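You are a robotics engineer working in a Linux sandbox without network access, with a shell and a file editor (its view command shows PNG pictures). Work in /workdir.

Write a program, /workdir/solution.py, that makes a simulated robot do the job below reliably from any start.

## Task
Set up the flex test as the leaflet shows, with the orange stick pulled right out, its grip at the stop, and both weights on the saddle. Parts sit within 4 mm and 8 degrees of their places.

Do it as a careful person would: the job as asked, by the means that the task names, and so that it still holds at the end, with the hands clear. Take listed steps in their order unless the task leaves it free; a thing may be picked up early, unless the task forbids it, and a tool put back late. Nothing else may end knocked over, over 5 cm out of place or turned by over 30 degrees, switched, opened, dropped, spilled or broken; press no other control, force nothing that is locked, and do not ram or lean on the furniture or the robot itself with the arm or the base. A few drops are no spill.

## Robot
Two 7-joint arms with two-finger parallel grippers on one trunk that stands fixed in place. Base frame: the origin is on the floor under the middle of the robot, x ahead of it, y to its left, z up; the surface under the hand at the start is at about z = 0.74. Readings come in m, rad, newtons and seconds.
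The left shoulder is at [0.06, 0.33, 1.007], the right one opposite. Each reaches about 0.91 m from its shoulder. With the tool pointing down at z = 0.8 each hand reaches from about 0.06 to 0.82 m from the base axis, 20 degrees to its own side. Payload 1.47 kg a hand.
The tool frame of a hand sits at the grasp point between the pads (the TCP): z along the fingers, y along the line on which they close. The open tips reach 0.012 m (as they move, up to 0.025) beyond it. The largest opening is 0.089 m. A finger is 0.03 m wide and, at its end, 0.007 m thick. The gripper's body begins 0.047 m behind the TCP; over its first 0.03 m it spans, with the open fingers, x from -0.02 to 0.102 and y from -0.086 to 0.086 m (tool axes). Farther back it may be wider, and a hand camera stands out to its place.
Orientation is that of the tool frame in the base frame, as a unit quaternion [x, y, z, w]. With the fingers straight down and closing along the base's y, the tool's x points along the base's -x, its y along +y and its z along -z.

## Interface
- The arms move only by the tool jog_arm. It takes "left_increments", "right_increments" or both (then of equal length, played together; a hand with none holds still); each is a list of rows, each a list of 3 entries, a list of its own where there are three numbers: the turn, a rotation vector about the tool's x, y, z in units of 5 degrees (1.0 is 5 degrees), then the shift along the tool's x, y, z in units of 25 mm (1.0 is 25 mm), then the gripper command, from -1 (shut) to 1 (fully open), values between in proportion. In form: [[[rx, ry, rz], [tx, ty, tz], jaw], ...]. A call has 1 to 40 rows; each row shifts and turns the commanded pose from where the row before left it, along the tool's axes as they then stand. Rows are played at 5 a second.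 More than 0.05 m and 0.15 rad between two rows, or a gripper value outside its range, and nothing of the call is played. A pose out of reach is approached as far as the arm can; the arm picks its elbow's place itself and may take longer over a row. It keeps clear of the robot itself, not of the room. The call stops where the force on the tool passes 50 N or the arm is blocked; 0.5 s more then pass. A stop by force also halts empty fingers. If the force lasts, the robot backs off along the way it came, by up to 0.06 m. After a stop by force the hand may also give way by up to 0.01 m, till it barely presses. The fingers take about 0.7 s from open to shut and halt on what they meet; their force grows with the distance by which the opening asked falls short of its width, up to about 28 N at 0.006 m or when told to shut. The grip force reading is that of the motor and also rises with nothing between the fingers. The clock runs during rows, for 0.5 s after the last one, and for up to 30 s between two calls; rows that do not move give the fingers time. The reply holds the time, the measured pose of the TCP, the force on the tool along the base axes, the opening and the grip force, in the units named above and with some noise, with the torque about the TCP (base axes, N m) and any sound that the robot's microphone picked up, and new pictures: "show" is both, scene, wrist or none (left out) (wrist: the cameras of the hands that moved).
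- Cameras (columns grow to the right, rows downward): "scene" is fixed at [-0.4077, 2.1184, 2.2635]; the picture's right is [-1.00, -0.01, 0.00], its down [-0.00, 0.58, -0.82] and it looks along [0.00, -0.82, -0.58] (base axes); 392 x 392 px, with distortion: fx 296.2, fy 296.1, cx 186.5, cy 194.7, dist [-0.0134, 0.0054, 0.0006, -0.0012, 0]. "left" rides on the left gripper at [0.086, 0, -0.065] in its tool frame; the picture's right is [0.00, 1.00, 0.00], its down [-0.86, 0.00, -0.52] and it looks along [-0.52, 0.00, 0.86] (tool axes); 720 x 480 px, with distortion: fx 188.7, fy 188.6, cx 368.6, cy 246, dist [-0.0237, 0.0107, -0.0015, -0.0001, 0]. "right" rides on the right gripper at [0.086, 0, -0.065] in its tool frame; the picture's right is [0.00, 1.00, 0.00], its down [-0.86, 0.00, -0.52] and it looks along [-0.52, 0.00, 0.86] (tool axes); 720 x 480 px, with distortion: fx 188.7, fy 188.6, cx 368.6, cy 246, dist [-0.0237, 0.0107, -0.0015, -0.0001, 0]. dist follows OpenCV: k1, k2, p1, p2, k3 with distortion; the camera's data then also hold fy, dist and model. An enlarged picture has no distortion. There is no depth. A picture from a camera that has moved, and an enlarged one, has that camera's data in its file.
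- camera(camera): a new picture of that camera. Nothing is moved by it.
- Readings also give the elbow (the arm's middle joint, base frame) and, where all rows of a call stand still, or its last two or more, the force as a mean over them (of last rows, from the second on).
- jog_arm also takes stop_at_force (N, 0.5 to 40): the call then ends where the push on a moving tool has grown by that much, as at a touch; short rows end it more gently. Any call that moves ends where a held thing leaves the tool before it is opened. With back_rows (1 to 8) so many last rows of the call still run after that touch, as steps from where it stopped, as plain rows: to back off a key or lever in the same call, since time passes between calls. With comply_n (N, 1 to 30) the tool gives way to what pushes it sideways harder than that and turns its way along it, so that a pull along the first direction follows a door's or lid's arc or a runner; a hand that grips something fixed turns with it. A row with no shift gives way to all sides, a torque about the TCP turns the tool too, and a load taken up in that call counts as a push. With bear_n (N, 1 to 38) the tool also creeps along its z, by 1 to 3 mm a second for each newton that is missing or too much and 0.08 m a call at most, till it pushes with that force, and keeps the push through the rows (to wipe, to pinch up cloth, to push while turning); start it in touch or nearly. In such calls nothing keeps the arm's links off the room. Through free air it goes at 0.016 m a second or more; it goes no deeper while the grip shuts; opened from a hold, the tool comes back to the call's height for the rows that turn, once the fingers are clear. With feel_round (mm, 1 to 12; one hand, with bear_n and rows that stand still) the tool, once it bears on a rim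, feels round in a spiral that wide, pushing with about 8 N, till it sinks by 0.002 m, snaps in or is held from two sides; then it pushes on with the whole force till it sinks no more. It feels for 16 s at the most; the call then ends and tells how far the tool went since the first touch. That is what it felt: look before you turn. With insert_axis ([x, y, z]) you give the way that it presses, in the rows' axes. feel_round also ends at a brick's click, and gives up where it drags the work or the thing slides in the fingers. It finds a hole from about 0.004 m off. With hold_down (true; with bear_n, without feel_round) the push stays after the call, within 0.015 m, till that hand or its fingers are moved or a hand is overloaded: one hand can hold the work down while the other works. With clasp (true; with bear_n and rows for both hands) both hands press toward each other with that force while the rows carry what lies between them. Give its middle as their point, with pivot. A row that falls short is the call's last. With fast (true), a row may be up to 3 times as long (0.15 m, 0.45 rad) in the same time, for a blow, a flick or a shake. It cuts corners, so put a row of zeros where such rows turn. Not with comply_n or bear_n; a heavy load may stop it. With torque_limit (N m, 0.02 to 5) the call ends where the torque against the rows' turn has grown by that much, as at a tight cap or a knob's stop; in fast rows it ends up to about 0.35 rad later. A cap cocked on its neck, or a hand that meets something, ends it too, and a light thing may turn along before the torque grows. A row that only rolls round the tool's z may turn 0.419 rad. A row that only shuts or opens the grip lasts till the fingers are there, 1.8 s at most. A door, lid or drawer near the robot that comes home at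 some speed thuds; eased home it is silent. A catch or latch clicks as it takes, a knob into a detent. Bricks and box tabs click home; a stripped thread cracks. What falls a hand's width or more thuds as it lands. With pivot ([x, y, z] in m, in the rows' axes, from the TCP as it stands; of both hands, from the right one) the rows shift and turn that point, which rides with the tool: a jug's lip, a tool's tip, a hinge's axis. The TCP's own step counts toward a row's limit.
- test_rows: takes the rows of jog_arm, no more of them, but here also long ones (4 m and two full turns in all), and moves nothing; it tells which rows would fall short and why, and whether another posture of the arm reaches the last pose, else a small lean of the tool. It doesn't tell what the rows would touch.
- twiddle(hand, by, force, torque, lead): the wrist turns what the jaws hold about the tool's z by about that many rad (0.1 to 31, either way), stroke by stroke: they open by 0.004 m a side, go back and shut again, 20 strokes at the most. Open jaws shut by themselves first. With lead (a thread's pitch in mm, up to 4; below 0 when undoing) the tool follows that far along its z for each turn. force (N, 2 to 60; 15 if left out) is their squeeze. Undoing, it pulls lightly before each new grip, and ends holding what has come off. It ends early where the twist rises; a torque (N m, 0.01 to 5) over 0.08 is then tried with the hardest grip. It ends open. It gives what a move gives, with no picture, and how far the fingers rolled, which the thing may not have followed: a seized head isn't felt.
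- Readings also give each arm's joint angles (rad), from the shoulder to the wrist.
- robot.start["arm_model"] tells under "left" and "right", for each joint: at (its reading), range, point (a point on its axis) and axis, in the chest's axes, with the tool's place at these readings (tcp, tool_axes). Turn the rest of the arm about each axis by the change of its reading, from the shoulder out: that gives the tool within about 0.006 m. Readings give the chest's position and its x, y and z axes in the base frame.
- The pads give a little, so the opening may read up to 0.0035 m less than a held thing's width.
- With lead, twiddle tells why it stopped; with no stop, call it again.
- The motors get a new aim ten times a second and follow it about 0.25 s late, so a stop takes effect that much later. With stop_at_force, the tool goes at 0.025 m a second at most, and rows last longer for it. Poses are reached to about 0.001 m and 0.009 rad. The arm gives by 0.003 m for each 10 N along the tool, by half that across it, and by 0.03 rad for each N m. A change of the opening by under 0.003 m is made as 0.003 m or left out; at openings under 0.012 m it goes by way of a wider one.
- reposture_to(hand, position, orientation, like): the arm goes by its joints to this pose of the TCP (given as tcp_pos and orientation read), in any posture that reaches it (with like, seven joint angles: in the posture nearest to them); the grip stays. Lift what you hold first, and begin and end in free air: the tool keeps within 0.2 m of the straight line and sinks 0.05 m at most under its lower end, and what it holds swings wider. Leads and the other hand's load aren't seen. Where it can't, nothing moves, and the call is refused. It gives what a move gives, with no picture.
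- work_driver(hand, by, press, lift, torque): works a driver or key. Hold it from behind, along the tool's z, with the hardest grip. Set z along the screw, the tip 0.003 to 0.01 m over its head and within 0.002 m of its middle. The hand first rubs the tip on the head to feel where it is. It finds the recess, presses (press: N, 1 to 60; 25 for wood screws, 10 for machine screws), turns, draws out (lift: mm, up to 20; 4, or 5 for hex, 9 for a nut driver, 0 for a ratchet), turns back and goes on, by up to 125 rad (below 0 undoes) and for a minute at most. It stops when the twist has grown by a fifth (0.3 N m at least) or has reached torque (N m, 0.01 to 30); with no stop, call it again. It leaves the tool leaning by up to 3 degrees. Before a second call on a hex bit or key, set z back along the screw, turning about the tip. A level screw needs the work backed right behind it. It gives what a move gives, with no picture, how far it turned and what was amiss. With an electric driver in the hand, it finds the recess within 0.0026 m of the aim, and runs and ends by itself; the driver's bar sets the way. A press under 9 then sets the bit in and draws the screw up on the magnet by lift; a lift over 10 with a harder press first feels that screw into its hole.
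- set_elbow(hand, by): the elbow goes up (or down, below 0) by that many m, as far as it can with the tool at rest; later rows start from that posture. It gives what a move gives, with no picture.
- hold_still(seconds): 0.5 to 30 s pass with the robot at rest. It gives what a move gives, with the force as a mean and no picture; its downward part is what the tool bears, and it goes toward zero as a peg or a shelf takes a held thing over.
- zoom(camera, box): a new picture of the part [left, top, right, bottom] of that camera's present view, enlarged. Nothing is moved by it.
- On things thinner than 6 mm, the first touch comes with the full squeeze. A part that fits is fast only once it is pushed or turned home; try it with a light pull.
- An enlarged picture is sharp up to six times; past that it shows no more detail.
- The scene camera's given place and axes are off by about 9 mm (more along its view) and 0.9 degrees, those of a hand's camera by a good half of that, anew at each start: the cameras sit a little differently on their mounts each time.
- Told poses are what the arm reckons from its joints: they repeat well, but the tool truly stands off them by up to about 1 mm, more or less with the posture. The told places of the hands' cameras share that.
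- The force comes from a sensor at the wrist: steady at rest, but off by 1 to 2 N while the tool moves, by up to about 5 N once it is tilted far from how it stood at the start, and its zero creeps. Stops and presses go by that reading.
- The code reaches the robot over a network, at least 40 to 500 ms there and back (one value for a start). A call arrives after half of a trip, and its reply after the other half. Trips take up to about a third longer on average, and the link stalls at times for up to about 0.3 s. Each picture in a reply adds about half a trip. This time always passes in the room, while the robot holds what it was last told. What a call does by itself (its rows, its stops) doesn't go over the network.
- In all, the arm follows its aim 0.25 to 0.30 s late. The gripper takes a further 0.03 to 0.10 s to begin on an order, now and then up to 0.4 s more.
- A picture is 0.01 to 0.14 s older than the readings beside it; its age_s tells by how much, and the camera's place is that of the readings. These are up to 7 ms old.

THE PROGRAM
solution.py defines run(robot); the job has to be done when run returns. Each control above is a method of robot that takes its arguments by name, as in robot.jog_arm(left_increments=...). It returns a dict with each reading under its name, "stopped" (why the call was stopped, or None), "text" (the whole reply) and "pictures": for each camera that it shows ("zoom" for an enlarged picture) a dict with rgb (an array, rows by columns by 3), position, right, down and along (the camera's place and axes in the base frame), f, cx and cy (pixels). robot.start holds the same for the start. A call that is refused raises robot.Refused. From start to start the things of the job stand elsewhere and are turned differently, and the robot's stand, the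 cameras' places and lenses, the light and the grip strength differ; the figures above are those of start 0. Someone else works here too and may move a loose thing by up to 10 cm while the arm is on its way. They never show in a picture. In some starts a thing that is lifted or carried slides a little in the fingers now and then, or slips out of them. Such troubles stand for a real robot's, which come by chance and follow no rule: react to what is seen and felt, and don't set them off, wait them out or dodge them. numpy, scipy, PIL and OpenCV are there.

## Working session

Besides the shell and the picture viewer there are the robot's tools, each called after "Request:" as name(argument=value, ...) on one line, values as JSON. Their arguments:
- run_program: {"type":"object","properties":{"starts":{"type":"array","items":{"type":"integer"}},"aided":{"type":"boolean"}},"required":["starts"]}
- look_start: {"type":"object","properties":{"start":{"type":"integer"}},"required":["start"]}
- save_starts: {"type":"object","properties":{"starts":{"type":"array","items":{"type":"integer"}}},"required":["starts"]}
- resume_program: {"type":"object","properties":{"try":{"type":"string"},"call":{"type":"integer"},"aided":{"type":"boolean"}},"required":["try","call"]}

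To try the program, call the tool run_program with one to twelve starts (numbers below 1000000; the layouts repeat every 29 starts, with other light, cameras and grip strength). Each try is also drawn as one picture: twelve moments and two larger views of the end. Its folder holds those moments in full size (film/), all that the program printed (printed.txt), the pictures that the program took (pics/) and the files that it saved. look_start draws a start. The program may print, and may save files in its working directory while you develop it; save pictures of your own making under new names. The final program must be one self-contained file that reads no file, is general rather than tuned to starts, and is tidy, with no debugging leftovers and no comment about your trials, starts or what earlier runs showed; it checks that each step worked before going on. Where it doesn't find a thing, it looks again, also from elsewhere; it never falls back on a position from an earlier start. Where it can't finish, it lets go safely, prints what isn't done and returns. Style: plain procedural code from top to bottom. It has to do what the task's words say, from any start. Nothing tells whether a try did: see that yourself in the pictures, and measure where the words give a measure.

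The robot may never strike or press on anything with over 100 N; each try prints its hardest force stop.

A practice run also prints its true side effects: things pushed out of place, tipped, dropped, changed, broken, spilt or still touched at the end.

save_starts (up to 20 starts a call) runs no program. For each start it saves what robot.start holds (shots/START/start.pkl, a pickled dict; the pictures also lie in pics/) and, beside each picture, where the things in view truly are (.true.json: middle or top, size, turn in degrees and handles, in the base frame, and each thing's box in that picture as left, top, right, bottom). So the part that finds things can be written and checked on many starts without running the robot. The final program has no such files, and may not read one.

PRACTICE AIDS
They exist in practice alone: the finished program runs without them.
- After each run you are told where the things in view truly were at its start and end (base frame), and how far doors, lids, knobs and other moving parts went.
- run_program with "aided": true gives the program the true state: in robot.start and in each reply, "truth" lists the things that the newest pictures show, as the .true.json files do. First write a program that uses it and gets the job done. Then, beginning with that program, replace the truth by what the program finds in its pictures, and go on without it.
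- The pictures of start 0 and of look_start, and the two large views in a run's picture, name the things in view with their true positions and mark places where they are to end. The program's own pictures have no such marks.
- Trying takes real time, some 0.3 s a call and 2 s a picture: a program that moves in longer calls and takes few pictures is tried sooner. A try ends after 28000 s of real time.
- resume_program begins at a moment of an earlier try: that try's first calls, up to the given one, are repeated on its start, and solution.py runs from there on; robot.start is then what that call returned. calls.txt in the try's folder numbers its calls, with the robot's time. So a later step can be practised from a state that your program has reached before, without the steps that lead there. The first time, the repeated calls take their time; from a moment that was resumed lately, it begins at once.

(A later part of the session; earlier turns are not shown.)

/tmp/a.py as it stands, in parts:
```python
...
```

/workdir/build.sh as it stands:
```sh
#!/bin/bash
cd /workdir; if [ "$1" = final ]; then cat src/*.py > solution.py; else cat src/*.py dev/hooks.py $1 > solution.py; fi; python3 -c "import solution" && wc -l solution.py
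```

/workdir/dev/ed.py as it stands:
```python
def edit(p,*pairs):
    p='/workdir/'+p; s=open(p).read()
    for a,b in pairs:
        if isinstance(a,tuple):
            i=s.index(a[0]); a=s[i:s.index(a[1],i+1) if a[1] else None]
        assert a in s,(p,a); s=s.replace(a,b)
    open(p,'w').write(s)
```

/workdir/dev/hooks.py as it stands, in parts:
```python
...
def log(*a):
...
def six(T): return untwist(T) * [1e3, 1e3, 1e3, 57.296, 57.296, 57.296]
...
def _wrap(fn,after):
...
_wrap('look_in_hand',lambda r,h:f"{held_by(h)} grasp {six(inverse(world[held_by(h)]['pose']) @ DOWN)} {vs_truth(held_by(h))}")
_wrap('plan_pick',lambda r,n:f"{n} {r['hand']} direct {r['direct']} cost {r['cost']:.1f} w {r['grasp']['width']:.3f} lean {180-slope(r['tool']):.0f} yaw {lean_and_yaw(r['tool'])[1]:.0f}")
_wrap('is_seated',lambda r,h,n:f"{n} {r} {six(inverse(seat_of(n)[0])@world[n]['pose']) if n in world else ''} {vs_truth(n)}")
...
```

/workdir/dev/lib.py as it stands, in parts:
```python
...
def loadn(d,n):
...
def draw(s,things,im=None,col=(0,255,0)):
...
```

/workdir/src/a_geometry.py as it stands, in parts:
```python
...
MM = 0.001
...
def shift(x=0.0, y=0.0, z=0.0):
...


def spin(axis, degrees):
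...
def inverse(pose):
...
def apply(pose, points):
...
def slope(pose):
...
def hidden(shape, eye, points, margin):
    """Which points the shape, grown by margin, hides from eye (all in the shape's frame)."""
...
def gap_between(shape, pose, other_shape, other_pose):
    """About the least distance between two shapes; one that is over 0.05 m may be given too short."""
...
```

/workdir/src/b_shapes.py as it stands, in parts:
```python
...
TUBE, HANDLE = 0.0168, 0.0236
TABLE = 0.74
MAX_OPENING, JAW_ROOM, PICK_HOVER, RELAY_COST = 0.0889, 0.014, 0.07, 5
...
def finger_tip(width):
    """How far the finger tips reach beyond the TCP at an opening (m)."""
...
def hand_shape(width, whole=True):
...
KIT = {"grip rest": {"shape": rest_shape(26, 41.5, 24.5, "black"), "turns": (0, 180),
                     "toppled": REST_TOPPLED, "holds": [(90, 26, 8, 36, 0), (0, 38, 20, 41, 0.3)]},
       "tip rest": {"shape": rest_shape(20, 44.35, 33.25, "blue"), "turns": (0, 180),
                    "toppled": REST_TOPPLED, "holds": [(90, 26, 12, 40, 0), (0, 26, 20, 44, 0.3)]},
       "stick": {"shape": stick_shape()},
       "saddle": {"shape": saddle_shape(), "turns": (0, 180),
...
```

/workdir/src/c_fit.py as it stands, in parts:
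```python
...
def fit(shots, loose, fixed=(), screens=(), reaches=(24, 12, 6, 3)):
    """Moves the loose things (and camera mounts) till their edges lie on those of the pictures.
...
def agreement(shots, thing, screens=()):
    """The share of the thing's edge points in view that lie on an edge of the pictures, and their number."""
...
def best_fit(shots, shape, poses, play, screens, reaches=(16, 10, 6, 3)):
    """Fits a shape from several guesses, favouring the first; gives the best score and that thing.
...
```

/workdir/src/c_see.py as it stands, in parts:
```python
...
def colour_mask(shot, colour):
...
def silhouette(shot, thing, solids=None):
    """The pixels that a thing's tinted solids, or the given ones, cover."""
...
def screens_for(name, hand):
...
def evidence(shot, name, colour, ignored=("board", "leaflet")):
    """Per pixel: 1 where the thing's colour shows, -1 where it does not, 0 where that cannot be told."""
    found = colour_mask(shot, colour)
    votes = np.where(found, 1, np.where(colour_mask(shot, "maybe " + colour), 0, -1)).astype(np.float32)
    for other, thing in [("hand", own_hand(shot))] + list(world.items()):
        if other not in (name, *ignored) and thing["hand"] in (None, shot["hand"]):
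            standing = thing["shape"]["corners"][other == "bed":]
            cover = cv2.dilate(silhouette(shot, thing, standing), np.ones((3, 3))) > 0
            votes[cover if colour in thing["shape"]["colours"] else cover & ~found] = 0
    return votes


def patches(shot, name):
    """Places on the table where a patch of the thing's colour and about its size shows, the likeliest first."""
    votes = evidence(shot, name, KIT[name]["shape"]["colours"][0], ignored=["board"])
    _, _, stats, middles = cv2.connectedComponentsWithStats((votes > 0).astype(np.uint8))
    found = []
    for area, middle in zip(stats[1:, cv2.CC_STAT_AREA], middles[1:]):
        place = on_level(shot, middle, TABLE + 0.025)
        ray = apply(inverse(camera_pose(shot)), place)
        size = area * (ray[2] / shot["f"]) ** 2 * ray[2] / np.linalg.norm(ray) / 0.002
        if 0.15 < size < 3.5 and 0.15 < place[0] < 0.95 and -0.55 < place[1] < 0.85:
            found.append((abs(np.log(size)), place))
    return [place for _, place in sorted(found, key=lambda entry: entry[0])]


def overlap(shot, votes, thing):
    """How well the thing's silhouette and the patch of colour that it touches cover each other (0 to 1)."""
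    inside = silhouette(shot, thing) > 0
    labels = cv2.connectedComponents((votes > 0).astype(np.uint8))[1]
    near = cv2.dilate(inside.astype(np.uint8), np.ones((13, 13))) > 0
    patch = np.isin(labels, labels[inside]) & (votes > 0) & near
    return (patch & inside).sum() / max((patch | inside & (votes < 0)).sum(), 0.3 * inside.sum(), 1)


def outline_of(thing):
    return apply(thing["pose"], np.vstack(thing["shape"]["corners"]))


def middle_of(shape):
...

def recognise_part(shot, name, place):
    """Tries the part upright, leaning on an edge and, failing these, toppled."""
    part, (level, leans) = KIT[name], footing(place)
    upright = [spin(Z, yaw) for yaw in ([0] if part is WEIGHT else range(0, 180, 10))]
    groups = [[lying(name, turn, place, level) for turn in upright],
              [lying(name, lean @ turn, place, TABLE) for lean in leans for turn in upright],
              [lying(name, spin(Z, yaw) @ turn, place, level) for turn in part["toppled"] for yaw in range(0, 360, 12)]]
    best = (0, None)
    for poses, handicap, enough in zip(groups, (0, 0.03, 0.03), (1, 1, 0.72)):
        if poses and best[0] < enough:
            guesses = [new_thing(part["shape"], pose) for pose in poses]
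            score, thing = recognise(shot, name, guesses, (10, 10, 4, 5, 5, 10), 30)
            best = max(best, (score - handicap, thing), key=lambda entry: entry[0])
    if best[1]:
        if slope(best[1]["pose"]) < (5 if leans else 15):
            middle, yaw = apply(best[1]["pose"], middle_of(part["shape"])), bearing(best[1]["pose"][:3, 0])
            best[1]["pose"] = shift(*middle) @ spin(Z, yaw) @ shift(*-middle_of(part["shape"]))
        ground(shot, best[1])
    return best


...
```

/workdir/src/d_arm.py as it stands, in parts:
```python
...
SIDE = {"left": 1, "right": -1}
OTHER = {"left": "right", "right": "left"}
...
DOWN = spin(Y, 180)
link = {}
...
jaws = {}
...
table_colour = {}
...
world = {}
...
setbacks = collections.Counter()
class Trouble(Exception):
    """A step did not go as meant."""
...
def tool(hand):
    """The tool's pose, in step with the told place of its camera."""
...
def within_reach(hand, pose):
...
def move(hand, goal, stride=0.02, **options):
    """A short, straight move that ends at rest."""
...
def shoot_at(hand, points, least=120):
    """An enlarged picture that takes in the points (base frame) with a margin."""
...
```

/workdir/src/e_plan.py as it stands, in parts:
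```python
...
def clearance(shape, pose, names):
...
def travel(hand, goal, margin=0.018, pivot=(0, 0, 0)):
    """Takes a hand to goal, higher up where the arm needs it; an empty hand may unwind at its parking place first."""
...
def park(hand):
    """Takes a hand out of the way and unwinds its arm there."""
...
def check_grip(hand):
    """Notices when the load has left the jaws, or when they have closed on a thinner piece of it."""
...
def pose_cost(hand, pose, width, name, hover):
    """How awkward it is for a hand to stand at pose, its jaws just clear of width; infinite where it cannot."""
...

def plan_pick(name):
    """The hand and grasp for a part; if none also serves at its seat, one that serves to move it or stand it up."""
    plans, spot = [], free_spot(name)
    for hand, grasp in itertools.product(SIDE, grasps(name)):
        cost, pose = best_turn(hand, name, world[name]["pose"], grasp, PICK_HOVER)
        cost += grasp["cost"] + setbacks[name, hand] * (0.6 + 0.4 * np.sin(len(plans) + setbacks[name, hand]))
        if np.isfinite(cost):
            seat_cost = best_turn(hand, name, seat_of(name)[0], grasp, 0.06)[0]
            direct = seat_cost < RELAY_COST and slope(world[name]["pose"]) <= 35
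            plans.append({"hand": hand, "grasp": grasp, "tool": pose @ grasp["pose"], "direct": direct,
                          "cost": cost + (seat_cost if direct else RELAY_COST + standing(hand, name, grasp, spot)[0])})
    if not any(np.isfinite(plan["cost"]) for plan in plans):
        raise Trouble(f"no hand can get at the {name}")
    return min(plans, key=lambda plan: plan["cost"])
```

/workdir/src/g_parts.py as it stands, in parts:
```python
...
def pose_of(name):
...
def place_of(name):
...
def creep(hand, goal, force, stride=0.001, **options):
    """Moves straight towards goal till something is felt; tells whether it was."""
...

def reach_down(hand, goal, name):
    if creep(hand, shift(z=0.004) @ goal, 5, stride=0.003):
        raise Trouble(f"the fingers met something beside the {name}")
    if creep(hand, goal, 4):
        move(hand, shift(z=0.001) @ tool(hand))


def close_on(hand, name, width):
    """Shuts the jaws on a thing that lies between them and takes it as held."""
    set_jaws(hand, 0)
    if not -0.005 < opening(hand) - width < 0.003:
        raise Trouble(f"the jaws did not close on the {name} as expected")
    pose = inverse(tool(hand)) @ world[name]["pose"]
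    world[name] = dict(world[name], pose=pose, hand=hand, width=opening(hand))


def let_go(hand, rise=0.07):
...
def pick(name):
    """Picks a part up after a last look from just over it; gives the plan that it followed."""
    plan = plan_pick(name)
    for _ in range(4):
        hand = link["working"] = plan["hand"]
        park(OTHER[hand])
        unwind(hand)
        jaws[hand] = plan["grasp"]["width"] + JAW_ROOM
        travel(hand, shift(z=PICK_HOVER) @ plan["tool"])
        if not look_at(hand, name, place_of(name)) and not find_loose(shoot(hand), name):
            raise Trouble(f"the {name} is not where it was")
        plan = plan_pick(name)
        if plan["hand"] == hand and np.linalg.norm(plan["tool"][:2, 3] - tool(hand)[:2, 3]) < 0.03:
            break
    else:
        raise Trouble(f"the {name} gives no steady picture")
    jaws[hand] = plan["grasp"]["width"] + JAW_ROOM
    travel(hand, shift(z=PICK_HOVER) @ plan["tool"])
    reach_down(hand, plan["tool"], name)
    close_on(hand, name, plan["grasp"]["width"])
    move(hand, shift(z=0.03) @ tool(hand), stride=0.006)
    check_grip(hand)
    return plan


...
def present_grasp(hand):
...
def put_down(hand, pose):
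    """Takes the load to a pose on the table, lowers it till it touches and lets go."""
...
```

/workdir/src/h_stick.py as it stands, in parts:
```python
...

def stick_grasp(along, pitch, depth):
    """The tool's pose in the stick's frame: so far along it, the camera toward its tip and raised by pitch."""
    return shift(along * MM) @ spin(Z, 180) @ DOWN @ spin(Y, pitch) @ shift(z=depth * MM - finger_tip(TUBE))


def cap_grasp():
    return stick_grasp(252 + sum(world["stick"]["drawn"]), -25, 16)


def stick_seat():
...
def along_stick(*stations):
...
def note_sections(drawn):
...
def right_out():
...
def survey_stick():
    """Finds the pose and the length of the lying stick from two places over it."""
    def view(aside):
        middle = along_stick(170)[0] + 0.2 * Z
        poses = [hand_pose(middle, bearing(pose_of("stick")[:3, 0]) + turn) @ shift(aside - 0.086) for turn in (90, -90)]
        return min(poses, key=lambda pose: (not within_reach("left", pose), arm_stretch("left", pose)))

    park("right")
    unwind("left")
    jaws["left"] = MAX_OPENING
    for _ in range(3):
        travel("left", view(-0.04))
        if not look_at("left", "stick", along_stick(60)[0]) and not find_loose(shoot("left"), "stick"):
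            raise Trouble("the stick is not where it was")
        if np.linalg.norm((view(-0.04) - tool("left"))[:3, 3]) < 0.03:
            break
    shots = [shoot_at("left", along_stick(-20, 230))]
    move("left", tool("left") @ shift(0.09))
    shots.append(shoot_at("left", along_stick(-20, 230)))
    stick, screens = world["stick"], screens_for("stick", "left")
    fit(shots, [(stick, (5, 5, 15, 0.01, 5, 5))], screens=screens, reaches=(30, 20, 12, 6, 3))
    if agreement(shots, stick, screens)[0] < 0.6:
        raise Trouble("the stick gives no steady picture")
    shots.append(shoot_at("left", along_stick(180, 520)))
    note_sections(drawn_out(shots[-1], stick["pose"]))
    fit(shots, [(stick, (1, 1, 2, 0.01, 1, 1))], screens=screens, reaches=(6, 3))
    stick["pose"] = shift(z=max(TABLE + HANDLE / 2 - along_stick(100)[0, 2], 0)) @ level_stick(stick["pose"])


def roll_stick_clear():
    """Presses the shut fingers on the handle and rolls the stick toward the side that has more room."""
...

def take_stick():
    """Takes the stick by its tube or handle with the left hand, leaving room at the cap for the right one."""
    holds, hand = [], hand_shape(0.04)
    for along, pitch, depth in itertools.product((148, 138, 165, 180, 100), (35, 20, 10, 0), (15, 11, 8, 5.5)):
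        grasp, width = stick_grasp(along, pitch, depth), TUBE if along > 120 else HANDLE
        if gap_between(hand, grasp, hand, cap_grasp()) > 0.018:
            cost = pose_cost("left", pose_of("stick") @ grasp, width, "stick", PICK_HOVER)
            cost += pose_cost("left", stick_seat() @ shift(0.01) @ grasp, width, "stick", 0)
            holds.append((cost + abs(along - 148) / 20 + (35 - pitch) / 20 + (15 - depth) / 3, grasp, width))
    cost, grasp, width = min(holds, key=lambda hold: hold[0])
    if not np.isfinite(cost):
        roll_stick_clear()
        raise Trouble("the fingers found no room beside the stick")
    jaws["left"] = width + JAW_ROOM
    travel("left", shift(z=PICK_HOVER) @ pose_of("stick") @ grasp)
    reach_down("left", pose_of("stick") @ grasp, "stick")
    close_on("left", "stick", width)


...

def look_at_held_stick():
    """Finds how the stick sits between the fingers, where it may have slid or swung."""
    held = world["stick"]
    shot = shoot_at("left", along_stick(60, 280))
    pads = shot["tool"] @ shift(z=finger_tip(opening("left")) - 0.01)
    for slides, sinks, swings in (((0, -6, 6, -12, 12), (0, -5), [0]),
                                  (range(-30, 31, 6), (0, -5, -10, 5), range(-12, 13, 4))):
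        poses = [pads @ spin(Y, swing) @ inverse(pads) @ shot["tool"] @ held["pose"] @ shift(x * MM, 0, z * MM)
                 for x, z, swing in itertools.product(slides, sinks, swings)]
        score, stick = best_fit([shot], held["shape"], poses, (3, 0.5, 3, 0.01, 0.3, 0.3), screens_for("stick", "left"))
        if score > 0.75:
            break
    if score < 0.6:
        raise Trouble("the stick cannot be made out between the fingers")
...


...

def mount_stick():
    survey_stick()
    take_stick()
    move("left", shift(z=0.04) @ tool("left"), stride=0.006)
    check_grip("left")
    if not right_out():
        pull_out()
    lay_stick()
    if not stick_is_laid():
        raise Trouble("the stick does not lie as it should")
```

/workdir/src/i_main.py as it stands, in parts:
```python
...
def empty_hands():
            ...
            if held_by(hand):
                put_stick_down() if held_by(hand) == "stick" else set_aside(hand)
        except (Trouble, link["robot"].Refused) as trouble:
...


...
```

```bash
cd /workdir && python3 - <<'E'
exec(open('/workdir/dev/ed.py').read())
edit('src/c_see.py',
('''    """Per pixel: 1 where the thing's colour shows, -1 where it does not, 0 where that cannot be told."""''',
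 '''    """Per pixel: 1 where the thing's colour shows, 0.25 where it may, -1 where it does not, 0 where it is hidden."""'''),
('colour_mask(shot, "maybe " + colour), 0, -1)','colour_mask(shot, "maybe " + colour), 0.25, -1)'),
('cv2.connectedComponentsWithStats((votes > 0).astype(np.uint8))','cv2.connectedComponentsWithStats((votes == 1).astype(np.uint8))'),
(('    labels = cv2.connectedComponents((votes > 0)','\n\ndef outline_of'),
'''    labels = cv2.connectedComponents((votes == 1).astype(np.uint8))[1]
    near = cv2.dilate(inside.astype(np.uint8), np.ones((13, 13))) > 0
    spilt = np.isin(labels, labels[inside]) & (votes == 1) & near & ~inside
    covered = np.where(votes == 1, 1, 0.8 * (votes > 0))[inside].sum()
    return covered / max((spilt | inside & (votes != 0)).sum(), 0.3 * inside.sum(), 1)
'''))
E
cat > /tmp/j.py <<'E'
exec(open('/workdir/dev/lib.py').read())
s=loadn('/workdir/runs/025_start20',61)
print([ (t['name'],t['centre'],t.get('tilt')) for t in s['truth'] if 'grip' in t['name']])
p=place_of('grip rest')
sc,t=recognise_part(s,'grip rest',p); print(sc, apply(t['pose'],middle_of(t['shape'])), slope(t['pose']))
E
python3 /tmp/j.py; time python3 /tmp/a.py
```

```text
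[('grip rest', [0.393, 0.214, 0.753], 90)]
0.03810933388727323 [0.39 0.18 0.76] 8.537736462515939e-07
_start4 25 second weight 0.79 [ 1.73 -2.88  0.26] 0 0
_start6 23 saddle 0.93 [-2.81 -0.68 -0.01] 0 0
131
real	0m20.625s
user	0m20.323s
sys	0m0.580s
```

```bash
cd /workdir && cat > /tmp/j.py <<'E'
exec(open('/workdir/dev/lib.py').read())
s=loadn('/workdir/runs/025_start20',61)
p=place_of('grip rest'); print(p, slope(world['grip rest']['pose']))
v=evidence(s,'grip rest','black')
im=s['rgb'][:,:,::-1].copy()
vv=np.dstack([(v+1)*127]*3).astype(np.uint8)
im=draw(s,[world['grip rest']],im)
cv2.imwrite('/tmp/m.png',np.hstack([im,vv]))
light = np.log(cv2.GaussianBlur(s["rgb"].astype(np.float32), (0, 0), 0.7) + 8) - table_colour[s["hand"]]
m=silhouette(s,world['grip rest'])>0
level, red, blue = light[..., 1], light[..., 0] - light[..., 1], light[..., 2] - light[..., 1]
for a in level,red,blue: print(np.percentile(a[m],[5,25,50,75,95]))
E
python3 /tmp/j.py
```

```text
[0.39 0.21 0.75] 89.61912952605532
[-0.67 -0.38 -0.33 -0.31 -0.29]
[-0.    0.01  0.02  0.03  0.03]
[-0.02 -0.01 -0.   -0.   -0.  ]
```

View /tmp/m.png

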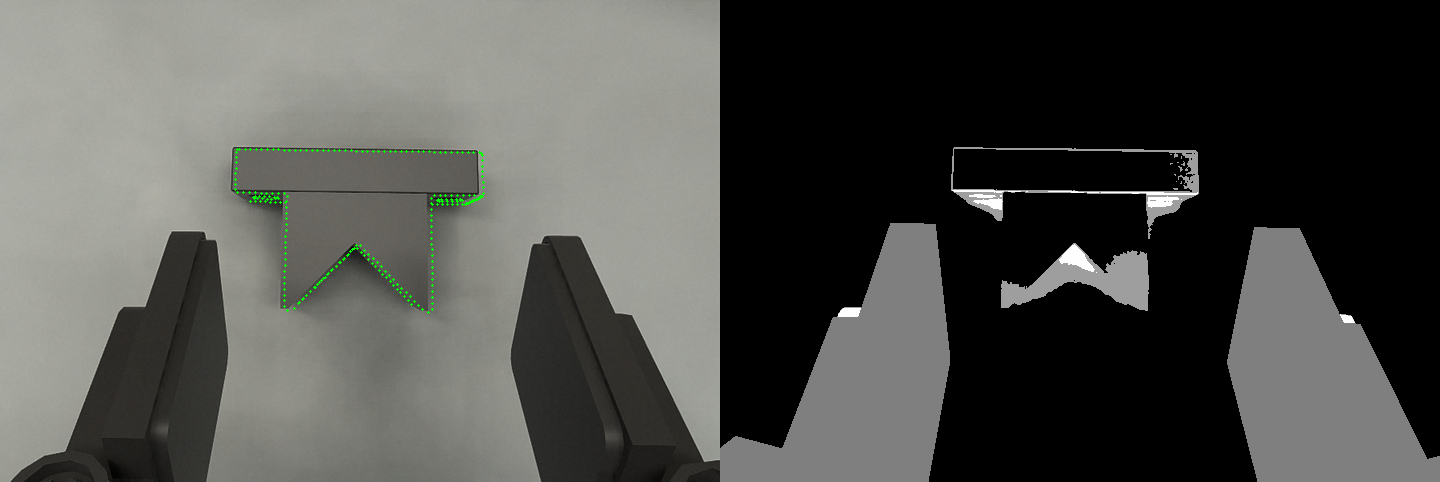

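```bash
cd /workdir && python3 - <<'E'
exec(open('/workdir/dev/ed.py').read())
edit('src/c_see.py',
('''    if best[1]:
        if slope''','''    if best[0] < 0.72 and name in world:
        best = max(best, by_edges(shot, name), key=lambda entry: entry[0])
    if best[1]:
        if slope'''),
('''def recognise_part(shot, name, place):
    """Tries the part upright, leaning on an edge and, failing these, toppled."""''',
'''def by_edges(shot, name):
    """Fits a part as it was last seen by its edges alone, as glare may wash its colour out."""
    screens = screens_for(name, shot["hand"])
    starts = [shift(x * MM, y * MM) @ world[name]["pose"] for x, y in itertools.product((0, -4, 4), repeat=2)]
    thing = best_fit([shot], world[name]["shape"], starts, (5, 5, 4, 4, 4, 5), screens)[1]
    share, count = agreement([shot], thing, screens)
    return 0.8 * share * (count > 100), thing


def recognise_part(shot, name, place):
    """Tries the part upright, leaning on an edge and, failing these, toppled."""'''))
E
cat > /tmp/j.py <<'E'
exec(open('/workdir/dev/lib.py').read())
s=loadn('/workdir/runs/025_start20',61)
print([ (t['name'],t['centre'],t.get('tilt')) for t in s['truth'] if 'grip' in t['name']])
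p=place_of('grip rest')
sc,t=recognise_part(s,'grip rest',p); print(sc, apply(t['pose'],middle_of(t['shape']))*1e3, slope(t['pose']))
import re
# distribution of by_edges at right and at wrong places
good=[];bad=[]
rng=np.random.default_rng(0)
for d in sorted(glob.glob('/workdir/runs/024*')):
    for m in re.finditer(r'#(\d+)\] look_at \w+ (.*?) True at \[(.*?)\]',open(d+'/log.txt').read()):
        k,name=int(m[1]),m[2]
        if name=='stick': continue
        s=loadn(d,k)
        if name not in world: continue
        good.append(by_edges(s,name)[0]); P=world[name]['pose']
        for _ in range(3):
            a=rng.uniform(0,6.3); r=rng.uniform(.015,.05)
            world[name]['pose']=shift(r*np.cos(a),r*np.sin(a))@P@spin(Z,rng.uniform(-40,40)); sc,t=by_edges(s,name)
            if np.linalg.norm((t['pose']-P)[:3,3])>.006: bad.append(sc)
print(np.percentile(good,[0,5,25,50,100]),np.percentile(bad,[50,90,99,100]),len(bad))
E
python3 /tmp/j.py
```

```text
[('grip rest', [0.393, 0.214, 0.753], 90)]
0.7508771929824563 [394.87 213.04 754.07] 90.80503069268359
[0.7  0.74 0.75 0.77 0.8 ] [0.11 0.23 0.37 0.39] 173
```

```bash
cd /workdir && python3 - <<'E'
exec(open('/workdir/dev/ed.py').read())
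edit('src/e_plan.py',
('def plan_pick(name):','def plan_pick(name, ready=None):'),
('''        if np.isfinite(cost):
            seat_cost''','''        cost -= 1.5 * (hand == ready)
        if np.isfinite(cost):
            seat_cost'''))
edit('src/g_parts.py',
('''        plan = plan_pick(name)
        if plan["hand"] == hand''','''        plan = plan_pick(name, ready=hand)
        if plan["hand"] == hand'''),
(('def reach_down','\n\ndef close_on'),'''def reach_down(hand, goal, name):
    """Lowers the open fingers round a thing; they may touch down a little early."""
    if creep(hand, shift(z=0.004) @ goal, 5, stride=0.003) or creep(hand, goal, 4):
        if tool(hand)[2, 3] > goal[2, 3] + 0.006:
            raise Trouble(f"the fingers met something beside the {name}")
        move(hand, shift(z=0.001) @ tool(hand))
'''))
edit('src/h_stick.py',
(('def stick_grasp','\n\ndef cap_grasp'),'''def stick_grasp(along, pitch, depth, yaw=180):
    """The tool's pose in the stick's frame: so far along it, the camera toward its tip and raised by pitch."""
    return shift(along * MM) @ spin(Z, yaw) @ DOWN @ spin(Y, pitch) @ shift(z=depth * MM - finger_tip(TUBE))
'''),
(('    stick, screens = world["stick"], screens_for("stick", "left")\n    fit(shots, [(stick, (5, 5, 15','    shots.append(shoot_at("left", along_stick(180, 520)))'),
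'''    screens = screens_for("stick", "left")
    starts = [pose_of("stick") @ shift(0.1) @ spin(Z, yaw) @ shift(x * MM - 0.1, 0, z * MM)
              for x, z, yaw in itertools.product((0, -5, 5), (0, -6, 6), (0, -2, 2))]
    score, stick = best_fit(shots, KIT["stick"]["shape"], starts, (5, 5, 15, 0.01, 5, 5), screens, (30, 20, 12, 6, 3))
    if score < 0.58:
        raise Trouble("the stick gives no steady picture")
    world["stick"] = stick
'''),
('''    fit(shots, [(stick, (1, 1, 2, 0.01, 1, 1))], screens=screens, reaches=(6, 3))''','''    fit(shots, [(stick, (1, 1, 2, 0.01, 1, 1))], screens=screens, reaches=(6, 3))'''),
(('def take_stick','\n\ndef look_at_held_stick'),'''def resting_place(hand, grasp):
    """Where a hand that so holds the stick had best put it down to be taken again: a cost and the stick's pose."""
    options = []
    for x, y in itertools.product(np.arange(0.3, 0.45, 0.02), (0.33, 0.27, 0.21)):
        pose = shift(x, y, TABLE + HANDLE / 2) @ spin(Z, -90)
        room = min(clearance(world["stick"]["shape"], pose, set(world) - {"stick"}), 0.04)
        awkward = 2 * (not within_reach("left", pose @ stick_grasp(100, 20, 8))) + 20 * (not within_reach(hand, pose @ grasp))
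        options.append(((0.04 - room) / 0.01 + awkward + abs(x - 0.36) / 0.1, pose))
    return min(options, key=lambda option: option[0])


def plan_stick(direct):
    """A direct hold is the left hand's, with room at the cap for the right one; any other serves to move the stick."""
    plans, body, tries = [], hand_shape(0.04), setbacks["stick", "left"]
    ways = [("left", 180)] if direct else itertools.product(SIDE, (0, 180))
    for (hand, yaw), along, pitch, depth in itertools.product(ways, (148, 138, 165, 180, 100), (35, 20, 10, 0),
                                                              (15, 11, 8, 5.5)):
        grasp, width = stick_grasp(along, pitch, depth, yaw), TUBE if along > 120 else HANDLE
        cost = pose_cost(hand, pose_of("stick") @ grasp, width, "stick", PICK_HOVER)
        cost += abs(along - 148) / 20 + (15 - depth) / 3 + 0.3 * tries * np.sin(len(plans) + tries)
        if direct and gap_between(body, grasp, body, cap_grasp()) < 0.018:
            cost = np.inf
        elif direct:
            cost += pose_cost(hand, stick_seat() @ shift(0.01) @ grasp, width, "stick", 0) + (35 - pitch) / 20
        elif np.isfinite(cost):
            cost += resting_place(hand, grasp)[0]
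        plans.append({"hand": hand, "tool": pose_of("stick") @ grasp, "width": width, "direct": direct, "cost": cost})
    return min(plans, key=lambda plan: plan["cost"])


def take_stick():
    """Closes a hand on the stick; gives the plan that it followed."""
    plan = plan_stick(direct=True)
    if not np.isfinite(plan["cost"]):
        plan = plan_stick(direct=False)
    if not np.isfinite(plan["cost"]):
        roll_stick_clear()
        raise Trouble("the fingers found no room beside the stick")
    hand = plan["hand"]
    park(OTHER[hand])
    jaws[hand] = plan["width"] + JAW_ROOM
    travel(hand, shift(z=PICK_HOVER) @ plan["tool"])
    reach_down(hand, plan["tool"], "stick")
    close_on(hand, "stick", plan["width"])
    return plan


def put_stick_down(hand):
    put_down(hand, resting_place(hand, present_grasp(hand)["pose"])[1])
'''),
('''        take_stick()
        creep("left", shift(*stick_seat()[:3, 0] * -(butt[0] + 0.5) * MM) @ tool("left"), 7)
        let_go("left", rise=0.1)''','''        hand = take_stick()["hand"]
        creep(hand, shift(*stick_seat()[:3, 0] * -(butt[0] + 0.5) * MM) @ tool(hand), 7)
        let_go(hand, rise=0.1)'''),
(('def mount_stick','    if not right_out():\n        pull_out'),'''def mount_stick():
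    link["working"] = "left"
    for _ in range(3):
        survey_stick()
        plan = take_stick()
        move(plan["hand"], shift(z=0.04) @ tool(plan["hand"]), stride=0.006)
        check_grip(plan["hand"])
        if plan["direct"]:
            break
        put_stick_down(plan["hand"])
    else:
        raise Trouble("the stick could not be taken by its tube")
'''))
edit('src/i_main.py',('put_stick_down() if','put_stick_down(hand) if'))
edit('dev/hooks.py',("_wrap('plan_pick',lambda r,n:","_wrap('plan_stick',lambda r,direct:f\"{r['hand']} direct {direct} cost {r['cost']:.1f} grasp {six(inverse(pose_of('stick'))@r['tool']@DOWN)}\")\n_wrap('plan_pick',lambda r,n,**k:"))
E
cat > /tmp/k.py <<'E'
exec(open('/workdir/dev/lib.py').read())
import re
d='/workdir/runs/025_start20'
ks=[int(m[1]) for m in re.finditer(r'#(\d+)\] survey_stick',open(d+'/log.txt').read())]
print(ks)
for k in ks[:4]:
    s=loadn(d,k); note_sections((0,0))
    for direct in (True,False):
        t0=time.time(); p=plan_stick(direct); print(k,direct,p['hand'],round(p['cost'],1),six(inverse(pose_of('stick'))@p['tool']@DOWN),round(time.time()-t0,1), resting_place(p['hand'],inverse(pose_of('stick'))@p['tool'])[1][:3,3])
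E
python3 /tmp/k.py
```

```text
[184, 226, 257, 288, 319, 350, 381, 412, 443, 474]
184 True left 0.0 [142.95   0.     7.21 -54.13   0.   171.67] 0.2 [0.36 0.33 0.75]
184 False left 0.0 [148.    0.    8.8   0.    0.  180. ] 1.5 [0.36 0.33 0.75]
226 True left inf [142.95   0.     7.21 -54.13   0.   171.67] 0.1 [0.36 0.33 0.75]
226 False right 7.7 [100.   -0.   18.3   0.   -0.   -0. ] 0.2 [0.36 0.33 0.75]
257 True left inf [142.95   0.     7.21 -54.13   0.   171.67] 0.1 [0.36 0.33 0.75]
257 False right 4.0 [148.    0.   18.3  -0.   -0.   -0. ] 0.4 [0.36 0.33 0.75]
288 True left inf [142.95   0.     7.21 -54.13   0.   171.67] 0.1 [0.36 0.33 0.75]
288 False right 4.3 [148.    0.   18.3  -0.   -0.   -0. ] 0.4 [0.36 0.33 0.75]
```

```bash
cd /workdir && ./build.sh dev/fault.py
```

```text
1852 solution.py
```

Request:
run_program(starts=[20,24,25,28,11,12,1,2], aided=true)

```text
start 20: the program ran to its end; ended at 504 s after 307 calls; force stops 0; side effects: none; picture: runs/026_start20/film.png
truly, at the start (base frame, m): flex test bed middle [0.565, 0.212, 0.797], turned -91.0 degrees; orange test stick middle [0.628, 0.578, 0.775], turned 12.0 degrees; grip rest middle [0.596, -0.124, 0.77], turned 82.0 degrees; tip rest middle [0.6, -0.18, 0.771], turned -90.0 degrees; load saddle middle [0.702, -0.077, 0.777], turned -53.0 degrees; disc weight middle [0.446, 0.01, 0.748], turned 55.0 degrees; disc weight middle [0.311, -0.087, 0.748], turned 16.0 degrees; weight board middle [0.615, -0.14, 0.744], turned -90.0 degrees
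truly, at the end (base frame, m): flex test bed middle [0.565, 0.212, 0.797], turned -91.0 degrees; orange test stick middle [0.568, 0.345, 0.802], turned -91.0 degrees; grip rest middle [0.568, 0.397, 0.781], turned 89.0 degrees; tip rest middle [0.563, 0.007, 0.782], turned -91.0 degrees; load saddle middle [0.566, 0.192, 0.837], turned -91.0 degrees; disc weight middle [0.566, 0.191, 0.847], turned 85.0 degrees; disc weight middle [0.566, 0.191, 0.831], turned 66.0 degrees; stick board middle [0.653, 0.582, 0.756], turned -78.0 degrees
truly, parts that move: orange test stick middle section slides from 0 (shut) to 120 (open) mm: 0 at the start, 0 to 120 on the way, 120 at the end; orange test stick tip section slides from 0 (shut) to 120 (open) mm: 0 at the start, 0 to 120 on the way, 120 at the end
Trouble with the grip rest: the jaws did not close on the grip rest as expected
FAULT grip rest [ 0.42 -0.06  0.83]
Trouble with the grip rest: the grip rest slipped in the left hand
The flex test is set up.

start 24: the program ran to its end; ended at 525 s after 399 calls; force stops 0; side effects: none; picture: runs/026_start24/film.png
truly, at the start (base frame, m): flex test bed middle [0.64, 0.281, 0.797], turned -92.0 degrees; orange test stick middle [0.684, 0.627, 0.775], turned 2.0 degrees; grip rest middle [0.65, -0.05, 0.77], turned -90.0 degrees; tip rest middle [0.63, -0.114, 0.771], turned -108.0 degrees; load saddle middle [0.742, -0.159, 0.777], turned -20.0 degrees; disc weight middle [0.567, -0.016, 0.757], turned 96.0 degrees; disc weight middle [0.496, -0.237, 0.748], turned -11.0 degrees; weight board middle [0.665, -0.09, 0.744], turned -90.0 degrees
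truly, at the end (base frame, m): flex test bed middle [0.64, 0.281, 0.797], turned -92.0 degrees; orange test stick middle [0.684, 0.627, 0.775], turned 2.0 degrees; grip rest middle [0.647, 0.466, 0.781], turned 88.0 degrees; tip rest middle [0.634, 0.076, 0.782], turned -92.0 degrees; load saddle middle [0.742, -0.159, 0.777], turned -20.0 degrees; disc weight middle [0.567, -0.016, 0.757], turned 96.0 degrees; disc weight middle [0.496, -0.237, 0.748], turned -11.0 degrees; orange test stick middle section middle [0.716, 0.628, 0.775], slid to 0.0 (shut 0.0, open 0.12)
truly, parts that move: orange test stick middle section slides from 0 (shut) to 120 (open) mm: 0 at the start, 0 to 0 on the way, 0 at the end; orange test stick tip section slides from 0 (shut) to 120 (open) mm: 0 at the start, 0 to 0 on the way, 0 at the end
FAULT grip rest [0.5  0.3  0.84]
Trouble with the grip rest: the grip rest slipped in the left hand
FAULT tip rest [0.63 0.08 0.82]
Trouble with the tip rest: the tip rest slipped in the right hand
Trouble with the tip rest: the tip rest slipped in the left hand
Trouble with the stick: the left hand did not get through (out of reach)
Trouble with the stick: the left hand did not get through (out of reach)
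Trouble with the stick: the left hand did not get through (out of reach)
Trouble with the stick: the left hand did not get through (out of reach)
Trouble with the stick: the left hand did not get through (out of reach)
Trouble with the stick: the left hand did not get through (out of reach)
Trouble with the stick: the left hand did not get through (out of reach)
Trouble with the stick: the left hand did not get through (out of reach)
Trouble with the stick: the left hand did not get through (out of reach)
Trouble with the stick: the left hand did not get through (out of reach)
Stopping: gave up on the stick
Not in place: stick, saddle, first weight, second weight

start 25: the program ran to its end; ended at 680 s after 368 calls; force stops 0; side effects: none; picture: runs/026_start25/film.png
truly, at the start (base frame, m): flex test bed middle [0.572, 0.216, 0.797], turned -91.0 degrees; orange test stick middle [0.6, 0.574, 0.775], turned 0.0 degrees; grip rest middle [0.575, -0.103, 0.77], turned -88.0 degrees; tip rest middle [0.577, -0.183, 0.771], turned -88.0 degrees; load saddle middle [0.717, -0.082, 0.777], turned 22.0 degrees; disc weight middle [0.441, 0.086, 0.748], turned 43.0 degrees; disc weight middle [0.466, -0.187, 0.757], turned 83.0 degrees; weight board middle [0.591, -0.142, 0.744], turned -88.0 degrees
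truly, at the end (base frame, m): flex test bed middle [0.572, 0.216, 0.797], turned -91.0 degrees; orange test stick middle [0.575, 0.349, 0.802], turned -91.0 degrees; grip rest middle [0.576, 0.401, 0.781], turned -91.0 degrees; tip rest middle [0.569, 0.011, 0.782], turned -91.0 degrees; load saddle middle [0.572, 0.196, 0.837], turned 89.0 degrees; disc weight middle [0.572, 0.196, 0.847], turned 81.0 degrees; disc weight middle [0.573, 0.196, 0.831], turned 126.0 degrees; stick board middle [0.626, 0.573, 0.756], turned -90.0 degrees
truly, parts that move: orange test stick middle section slides from 0 (shut) to 120 (open) mm: 0 at the start, 0 to 120 on the way, 120 at the end; orange test stick tip section slides from 0 (shut) to 120 (open) mm: 0 at the start, 0 to 120 on the way, 120 at the end
FAULT grip rest [0.45 0.14 0.84]
Trouble with the grip rest: the grip rest slipped in the left hand
Trouble with the grip rest: the grip rest slipped in the left hand
FAULT stick [0.45 0.31 0.85]
Trouble with the stick: the stick slipped in the left hand
The flex test is set up.

start 28: the program ran to its end; ended at 630 s after 327 calls; force stops 0; side effects: none; picture: runs/026_start28/film.png
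truly, at the start (base frame, m): flex test bed middle [0.655, 0.117, 0.797], turned -88.0 degrees; orange test stick middle [0.648, 0.46, 0.775], turned 2.0 degrees; grip rest middle [0.633, -0.226, 0.77], turned -48.0 degrees; tip rest middle [0.627, -0.283, 0.771], turned -92.0 degrees; load saddle middle [0.755, -0.221, 0.777], turned 153.0 degrees; disc weight middle [0.532, -0.043, 0.748], turned -156.0 degrees; disc weight middle [0.456, -0.328, 0.748], turned 165.0 degrees; weight board middle [0.643, -0.243, 0.744], turned -92.0 degrees
truly, at the end (base frame, m): flex test bed middle [0.655, 0.117, 0.797], turned -88.0 degrees; orange test stick middle [0.649, 0.25, 0.802], turned -88.0 degrees; grip rest middle [0.648, 0.302, 0.781], turned -88.0 degrees; tip rest middle [0.662, -0.088, 0.782], turned -88.0 degrees; load saddle middle [0.656, 0.097, 0.837], turned 92.0 degrees; disc weight middle [0.657, 0.097, 0.831], turned -125.0 degrees; disc weight middle [0.657, 0.098, 0.847], turned 174.0 degrees; folded blue t-shirt middle [0.453, 0.906, 0.769], turned -89.0 degrees; stick board middle [0.673, 0.461, 0.756], turned -88.0 degrees
truly, parts that move: orange test stick middle section slides from 0 (shut) to 120 (open) mm: 0 at the start, 0 to 120 on the way, 120 at the end; orange test stick tip section slides from 0 (shut) to 120 (open) mm: 0 at the start, 0 to 120 on the way, 120 at the end
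FAULT tip rest [ 0.64 -0.21  0.84]
Trouble with the tip rest: the tip rest slipped in the right hand
FAULT saddle [ 0.74 -0.19  0.85]
Trouble with the saddle: the saddle slipped in the right hand
The flex test is set up.

start 11: the program ran to its end; ended at 706 s after 371 calls; force stops 0; side effects: none; picture: runs/026_start11/film.png
truly, at the start (base frame, m): flex test bed middle [0.579, 0.219, 0.797], turned -96.0 degrees; orange test stick middle [0.582, 0.59, 0.775], turned 2.0 degrees; grip rest middle [0.602, -0.112, 0.77], turned -93.0 degrees; tip rest middle [0.58, -0.186, 0.771], turned 111.0 degrees; load saddle middle [0.702, -0.123, 0.777], turned 36.0 degrees; disc weight middle [0.512, -0.107, 0.757], turned -93.0 degrees; disc weight middle [0.496, -0.241, 0.753], turned 65.0 degrees; flex test leaflet middle [0.817, 0.224, 0.873], turned -88.0 degrees
truly, at the end (base frame, m): flex test bed middle [0.579, 0.219, 0.797], turned -96.0 degrees; orange test stick middle [0.594, 0.352, 0.802], turned -96.0 degrees; grip rest middle [0.6, 0.403, 0.781], turned 84.0 degrees; tip rest middle [0.556, 0.015, 0.782], turned 84.0 degrees; load saddle middle [0.578, 0.199, 0.837], turned 84.0 degrees; disc weight middle [0.577, 0.2, 0.831], turned -88.0 degrees; disc weight middle [0.578, 0.199, 0.847], turned 153.0 degrees; stick board middle [0.608, 0.589, 0.756], turned -88.0 degrees
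truly, parts that move: orange test stick middle section slides from 0 (shut) to 120 (open) mm: 0 at the start, 0 to 120 on the way, 119.9 at the end; orange test stick tip section slides from 0 (shut) to 120 (open) mm: 0 at the start, 0 to 120 on the way, 119.9 at the end
FAULT grip rest [ 0.45 -0.04  0.84]
Trouble with the grip rest: the grip rest slipped in the left hand
FAULT stick [ 0.29 -0.01  0.85]
Trouble with the stick: the stick slipped in the left hand
FAULT second weight [ 0.49 -0.24  0.84]
Trouble with the second weight: the second weight slipped in the right hand
Trouble with the second weight: the second weight slipped in the left hand
The flex test is set up.

start 12: the program ran to its end; ended at 670 s after 406 calls; force stops 0; side effects: none; picture: runs/026_start12/film.png
truly, at the start (base frame, m): flex test bed middle [0.561, 0.228, 0.797], turned -87.0 degrees; orange test stick middle [0.612, 0.571, 0.775], turned 1.0 degrees; grip rest middle [0.612, -0.107, 0.77], turned 106.0 degrees; tip rest middle [0.588, -0.174, 0.771], turned -89.0 degrees; load saddle middle [0.726, -0.138, 0.777], turned 63.0 degrees; disc weight middle [0.477, -0.104, 0.757], turned -6.0 degrees; disc weight middle [0.643, -0.306, 0.748], turned 50.0 degrees; weight board middle [0.603, -0.134, 0.744], turned -89.0 degrees
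truly, at the end (base frame, m): flex test bed middle [0.561, 0.228, 0.797], turned -87.0 degrees; orange test stick middle [0.554, 0.362, 0.802], turned -87.0 degrees; grip rest middle [0.551, 0.413, 0.781], turned -87.0 degrees; tip rest middle [0.572, 0.024, 0.782], turned -87.0 degrees; load saddle middle [0.562, 0.208, 0.837], turned 93.0 degrees; disc weight middle [0.563, 0.208, 0.847], turned 51.0 degrees; disc weight middle [0.563, 0.208, 0.831], turned 73.0 degrees; stick board middle [0.638, 0.571, 0.756], turned -89.0 degrees
truly, parts that move: orange test stick middle section slides from 0 (shut) to 120 (open) mm: 0 at the start, 0 to 120 on the way, 119.8 at the end; orange test stick tip section slides from 0 (shut) to 120 (open) mm: 0 at the start, 0 to 120 on the way, 119.8 at the end
FAULT grip rest [0.47 0.05 0.84]
Trouble with the grip rest: the grip rest slipped in the left hand
Trouble with the stick: the stick slipped in the left hand
Trouble with the stick: the stick slipped in the left hand
The flex test is set up.

start 1: the program ran to its end; ended at 826 s after 403 calls; force stops 0; side effects: none; picture: runs/026_start1/film.png
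truly, at the start (base frame, m): flex test bed middle [0.591, 0.271, 0.797], turned -87.0 degrees; orange test stick middle [0.603, 0.633, 0.775], turned 9.0 degrees; grip rest middle [0.605, -0.053, 0.77], turned -91.0 degrees; tip rest middle [0.58, -0.117, 0.771], turned -9.0 degrees; load saddle middle [0.711, -0.108, 0.777], turned -91.0 degrees; disc weight middle [0.482, 0.045, 0.748], turned 127.0 degrees; disc weight middle [0.546, -0.231, 0.748], turned 87.0 degrees; flex test leaflet middle [0.796, 0.258, 0.873], turned -92.0 degrees
truly, at the end (base frame, m): flex test bed middle [0.592, 0.271, 0.797], turned -87.0 degrees; orange test stick middle [0.585, 0.404, 0.802], turned -87.0 degrees; grip rest middle [0.583, 0.455, 0.781], turned 93.0 degrees; tip rest middle [0.602, 0.066, 0.782], turned -87.0 degrees; load saddle middle [0.593, 0.251, 0.837], turned -87.0 degrees; disc weight middle [0.593, 0.25, 0.831], turned 159.0 degrees; disc weight middle [0.593, 0.25, 0.847], turned -169.0 degrees; stick board middle [0.628, 0.637, 0.756], turned -81.0 degrees
truly, parts that move: orange test stick middle section slides from 0 (shut) to 120 (open) mm: 0 at the start, 0 to 120 on the way, 120 at the end; orange test stick tip section slides from 0 (shut) to 120 (open) mm: 0 at the start, 0 to 120 on the way, 119.9 at the end
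FAULT grip rest [0.47 0.06 0.84]
Trouble with the grip rest: the grip rest slipped in the left hand
FAULT second weight [0.58 0.1  0.88]
Trouble with the second weight: the second weight slipped in the left hand
Trouble with the second weight: the jaws did not close on the second weight as expected
Trouble with the second weight: no hand can get at the second weight
Trouble with the second weight: no hand can get at the second weight
The flex test is set up.

start 2: the program ran to its end; ended at 607 s after 343 calls; force stops 0; side effects: none; picture: runs/026_start2/film.png
truly, at the start (base frame, m): flex test bed middle [0.591, 0.218, 0.797], turned -90.0 degrees; orange test stick middle [0.612, 0.558, 0.775], turned -1.0 degrees; grip rest middle [0.581, -0.104, 0.77], turned -178.0 degrees; tip rest middle [0.634, -0.169, 0.771], turned 24.0 degrees; load saddle middle [0.739, -0.113, 0.777], turned -70.0 degrees; disc weight middle [0.405, -0.018, 0.748], turned 139.0 degrees; disc weight middle [0.406, -0.176, 0.748], turned -153.0 degrees
truly, at the end (base frame, m): flex test bed middle [0.591, 0.218, 0.797], turned -90.0 degrees; orange test stick middle [0.592, 0.351, 0.802], turned -90.0 degrees; grip rest middle [0.592, 0.403, 0.781], turned -90.0 degrees; tip rest middle [0.591, 0.013, 0.782], turned 90.0 degrees; load saddle middle [0.591, 0.198, 0.837], turned -90.0 degrees; disc weight middle [0.591, 0.199, 0.847], turned -161.0 degrees; disc weight middle [0.592, 0.199, 0.831], turned -93.0 degrees; stick board middle [0.637, 0.557, 0.756], turned -91.0 degrees
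truly, parts that move: orange test stick middle section slides from 0 (shut) to 120 (open) mm: 0 at the start, 0 to 120 on the way, 120 at the end; orange test stick tip section slides from 0 (shut) to 120 (open) mm: 0 at the start, 0 to 120 on the way, 120 at the end
FAULT grip rest [0.45 0.25 0.84]
Trouble with the grip rest: the grip rest slipped in the left hand
FAULT stick [0.43 0.16 0.86]
Trouble with the stick: the stick slipped in the left hand
FAULT saddle [0.49 0.   0.89]
Trouble with the saddle: the saddle slipped in the right hand
The flex test is set up.
```

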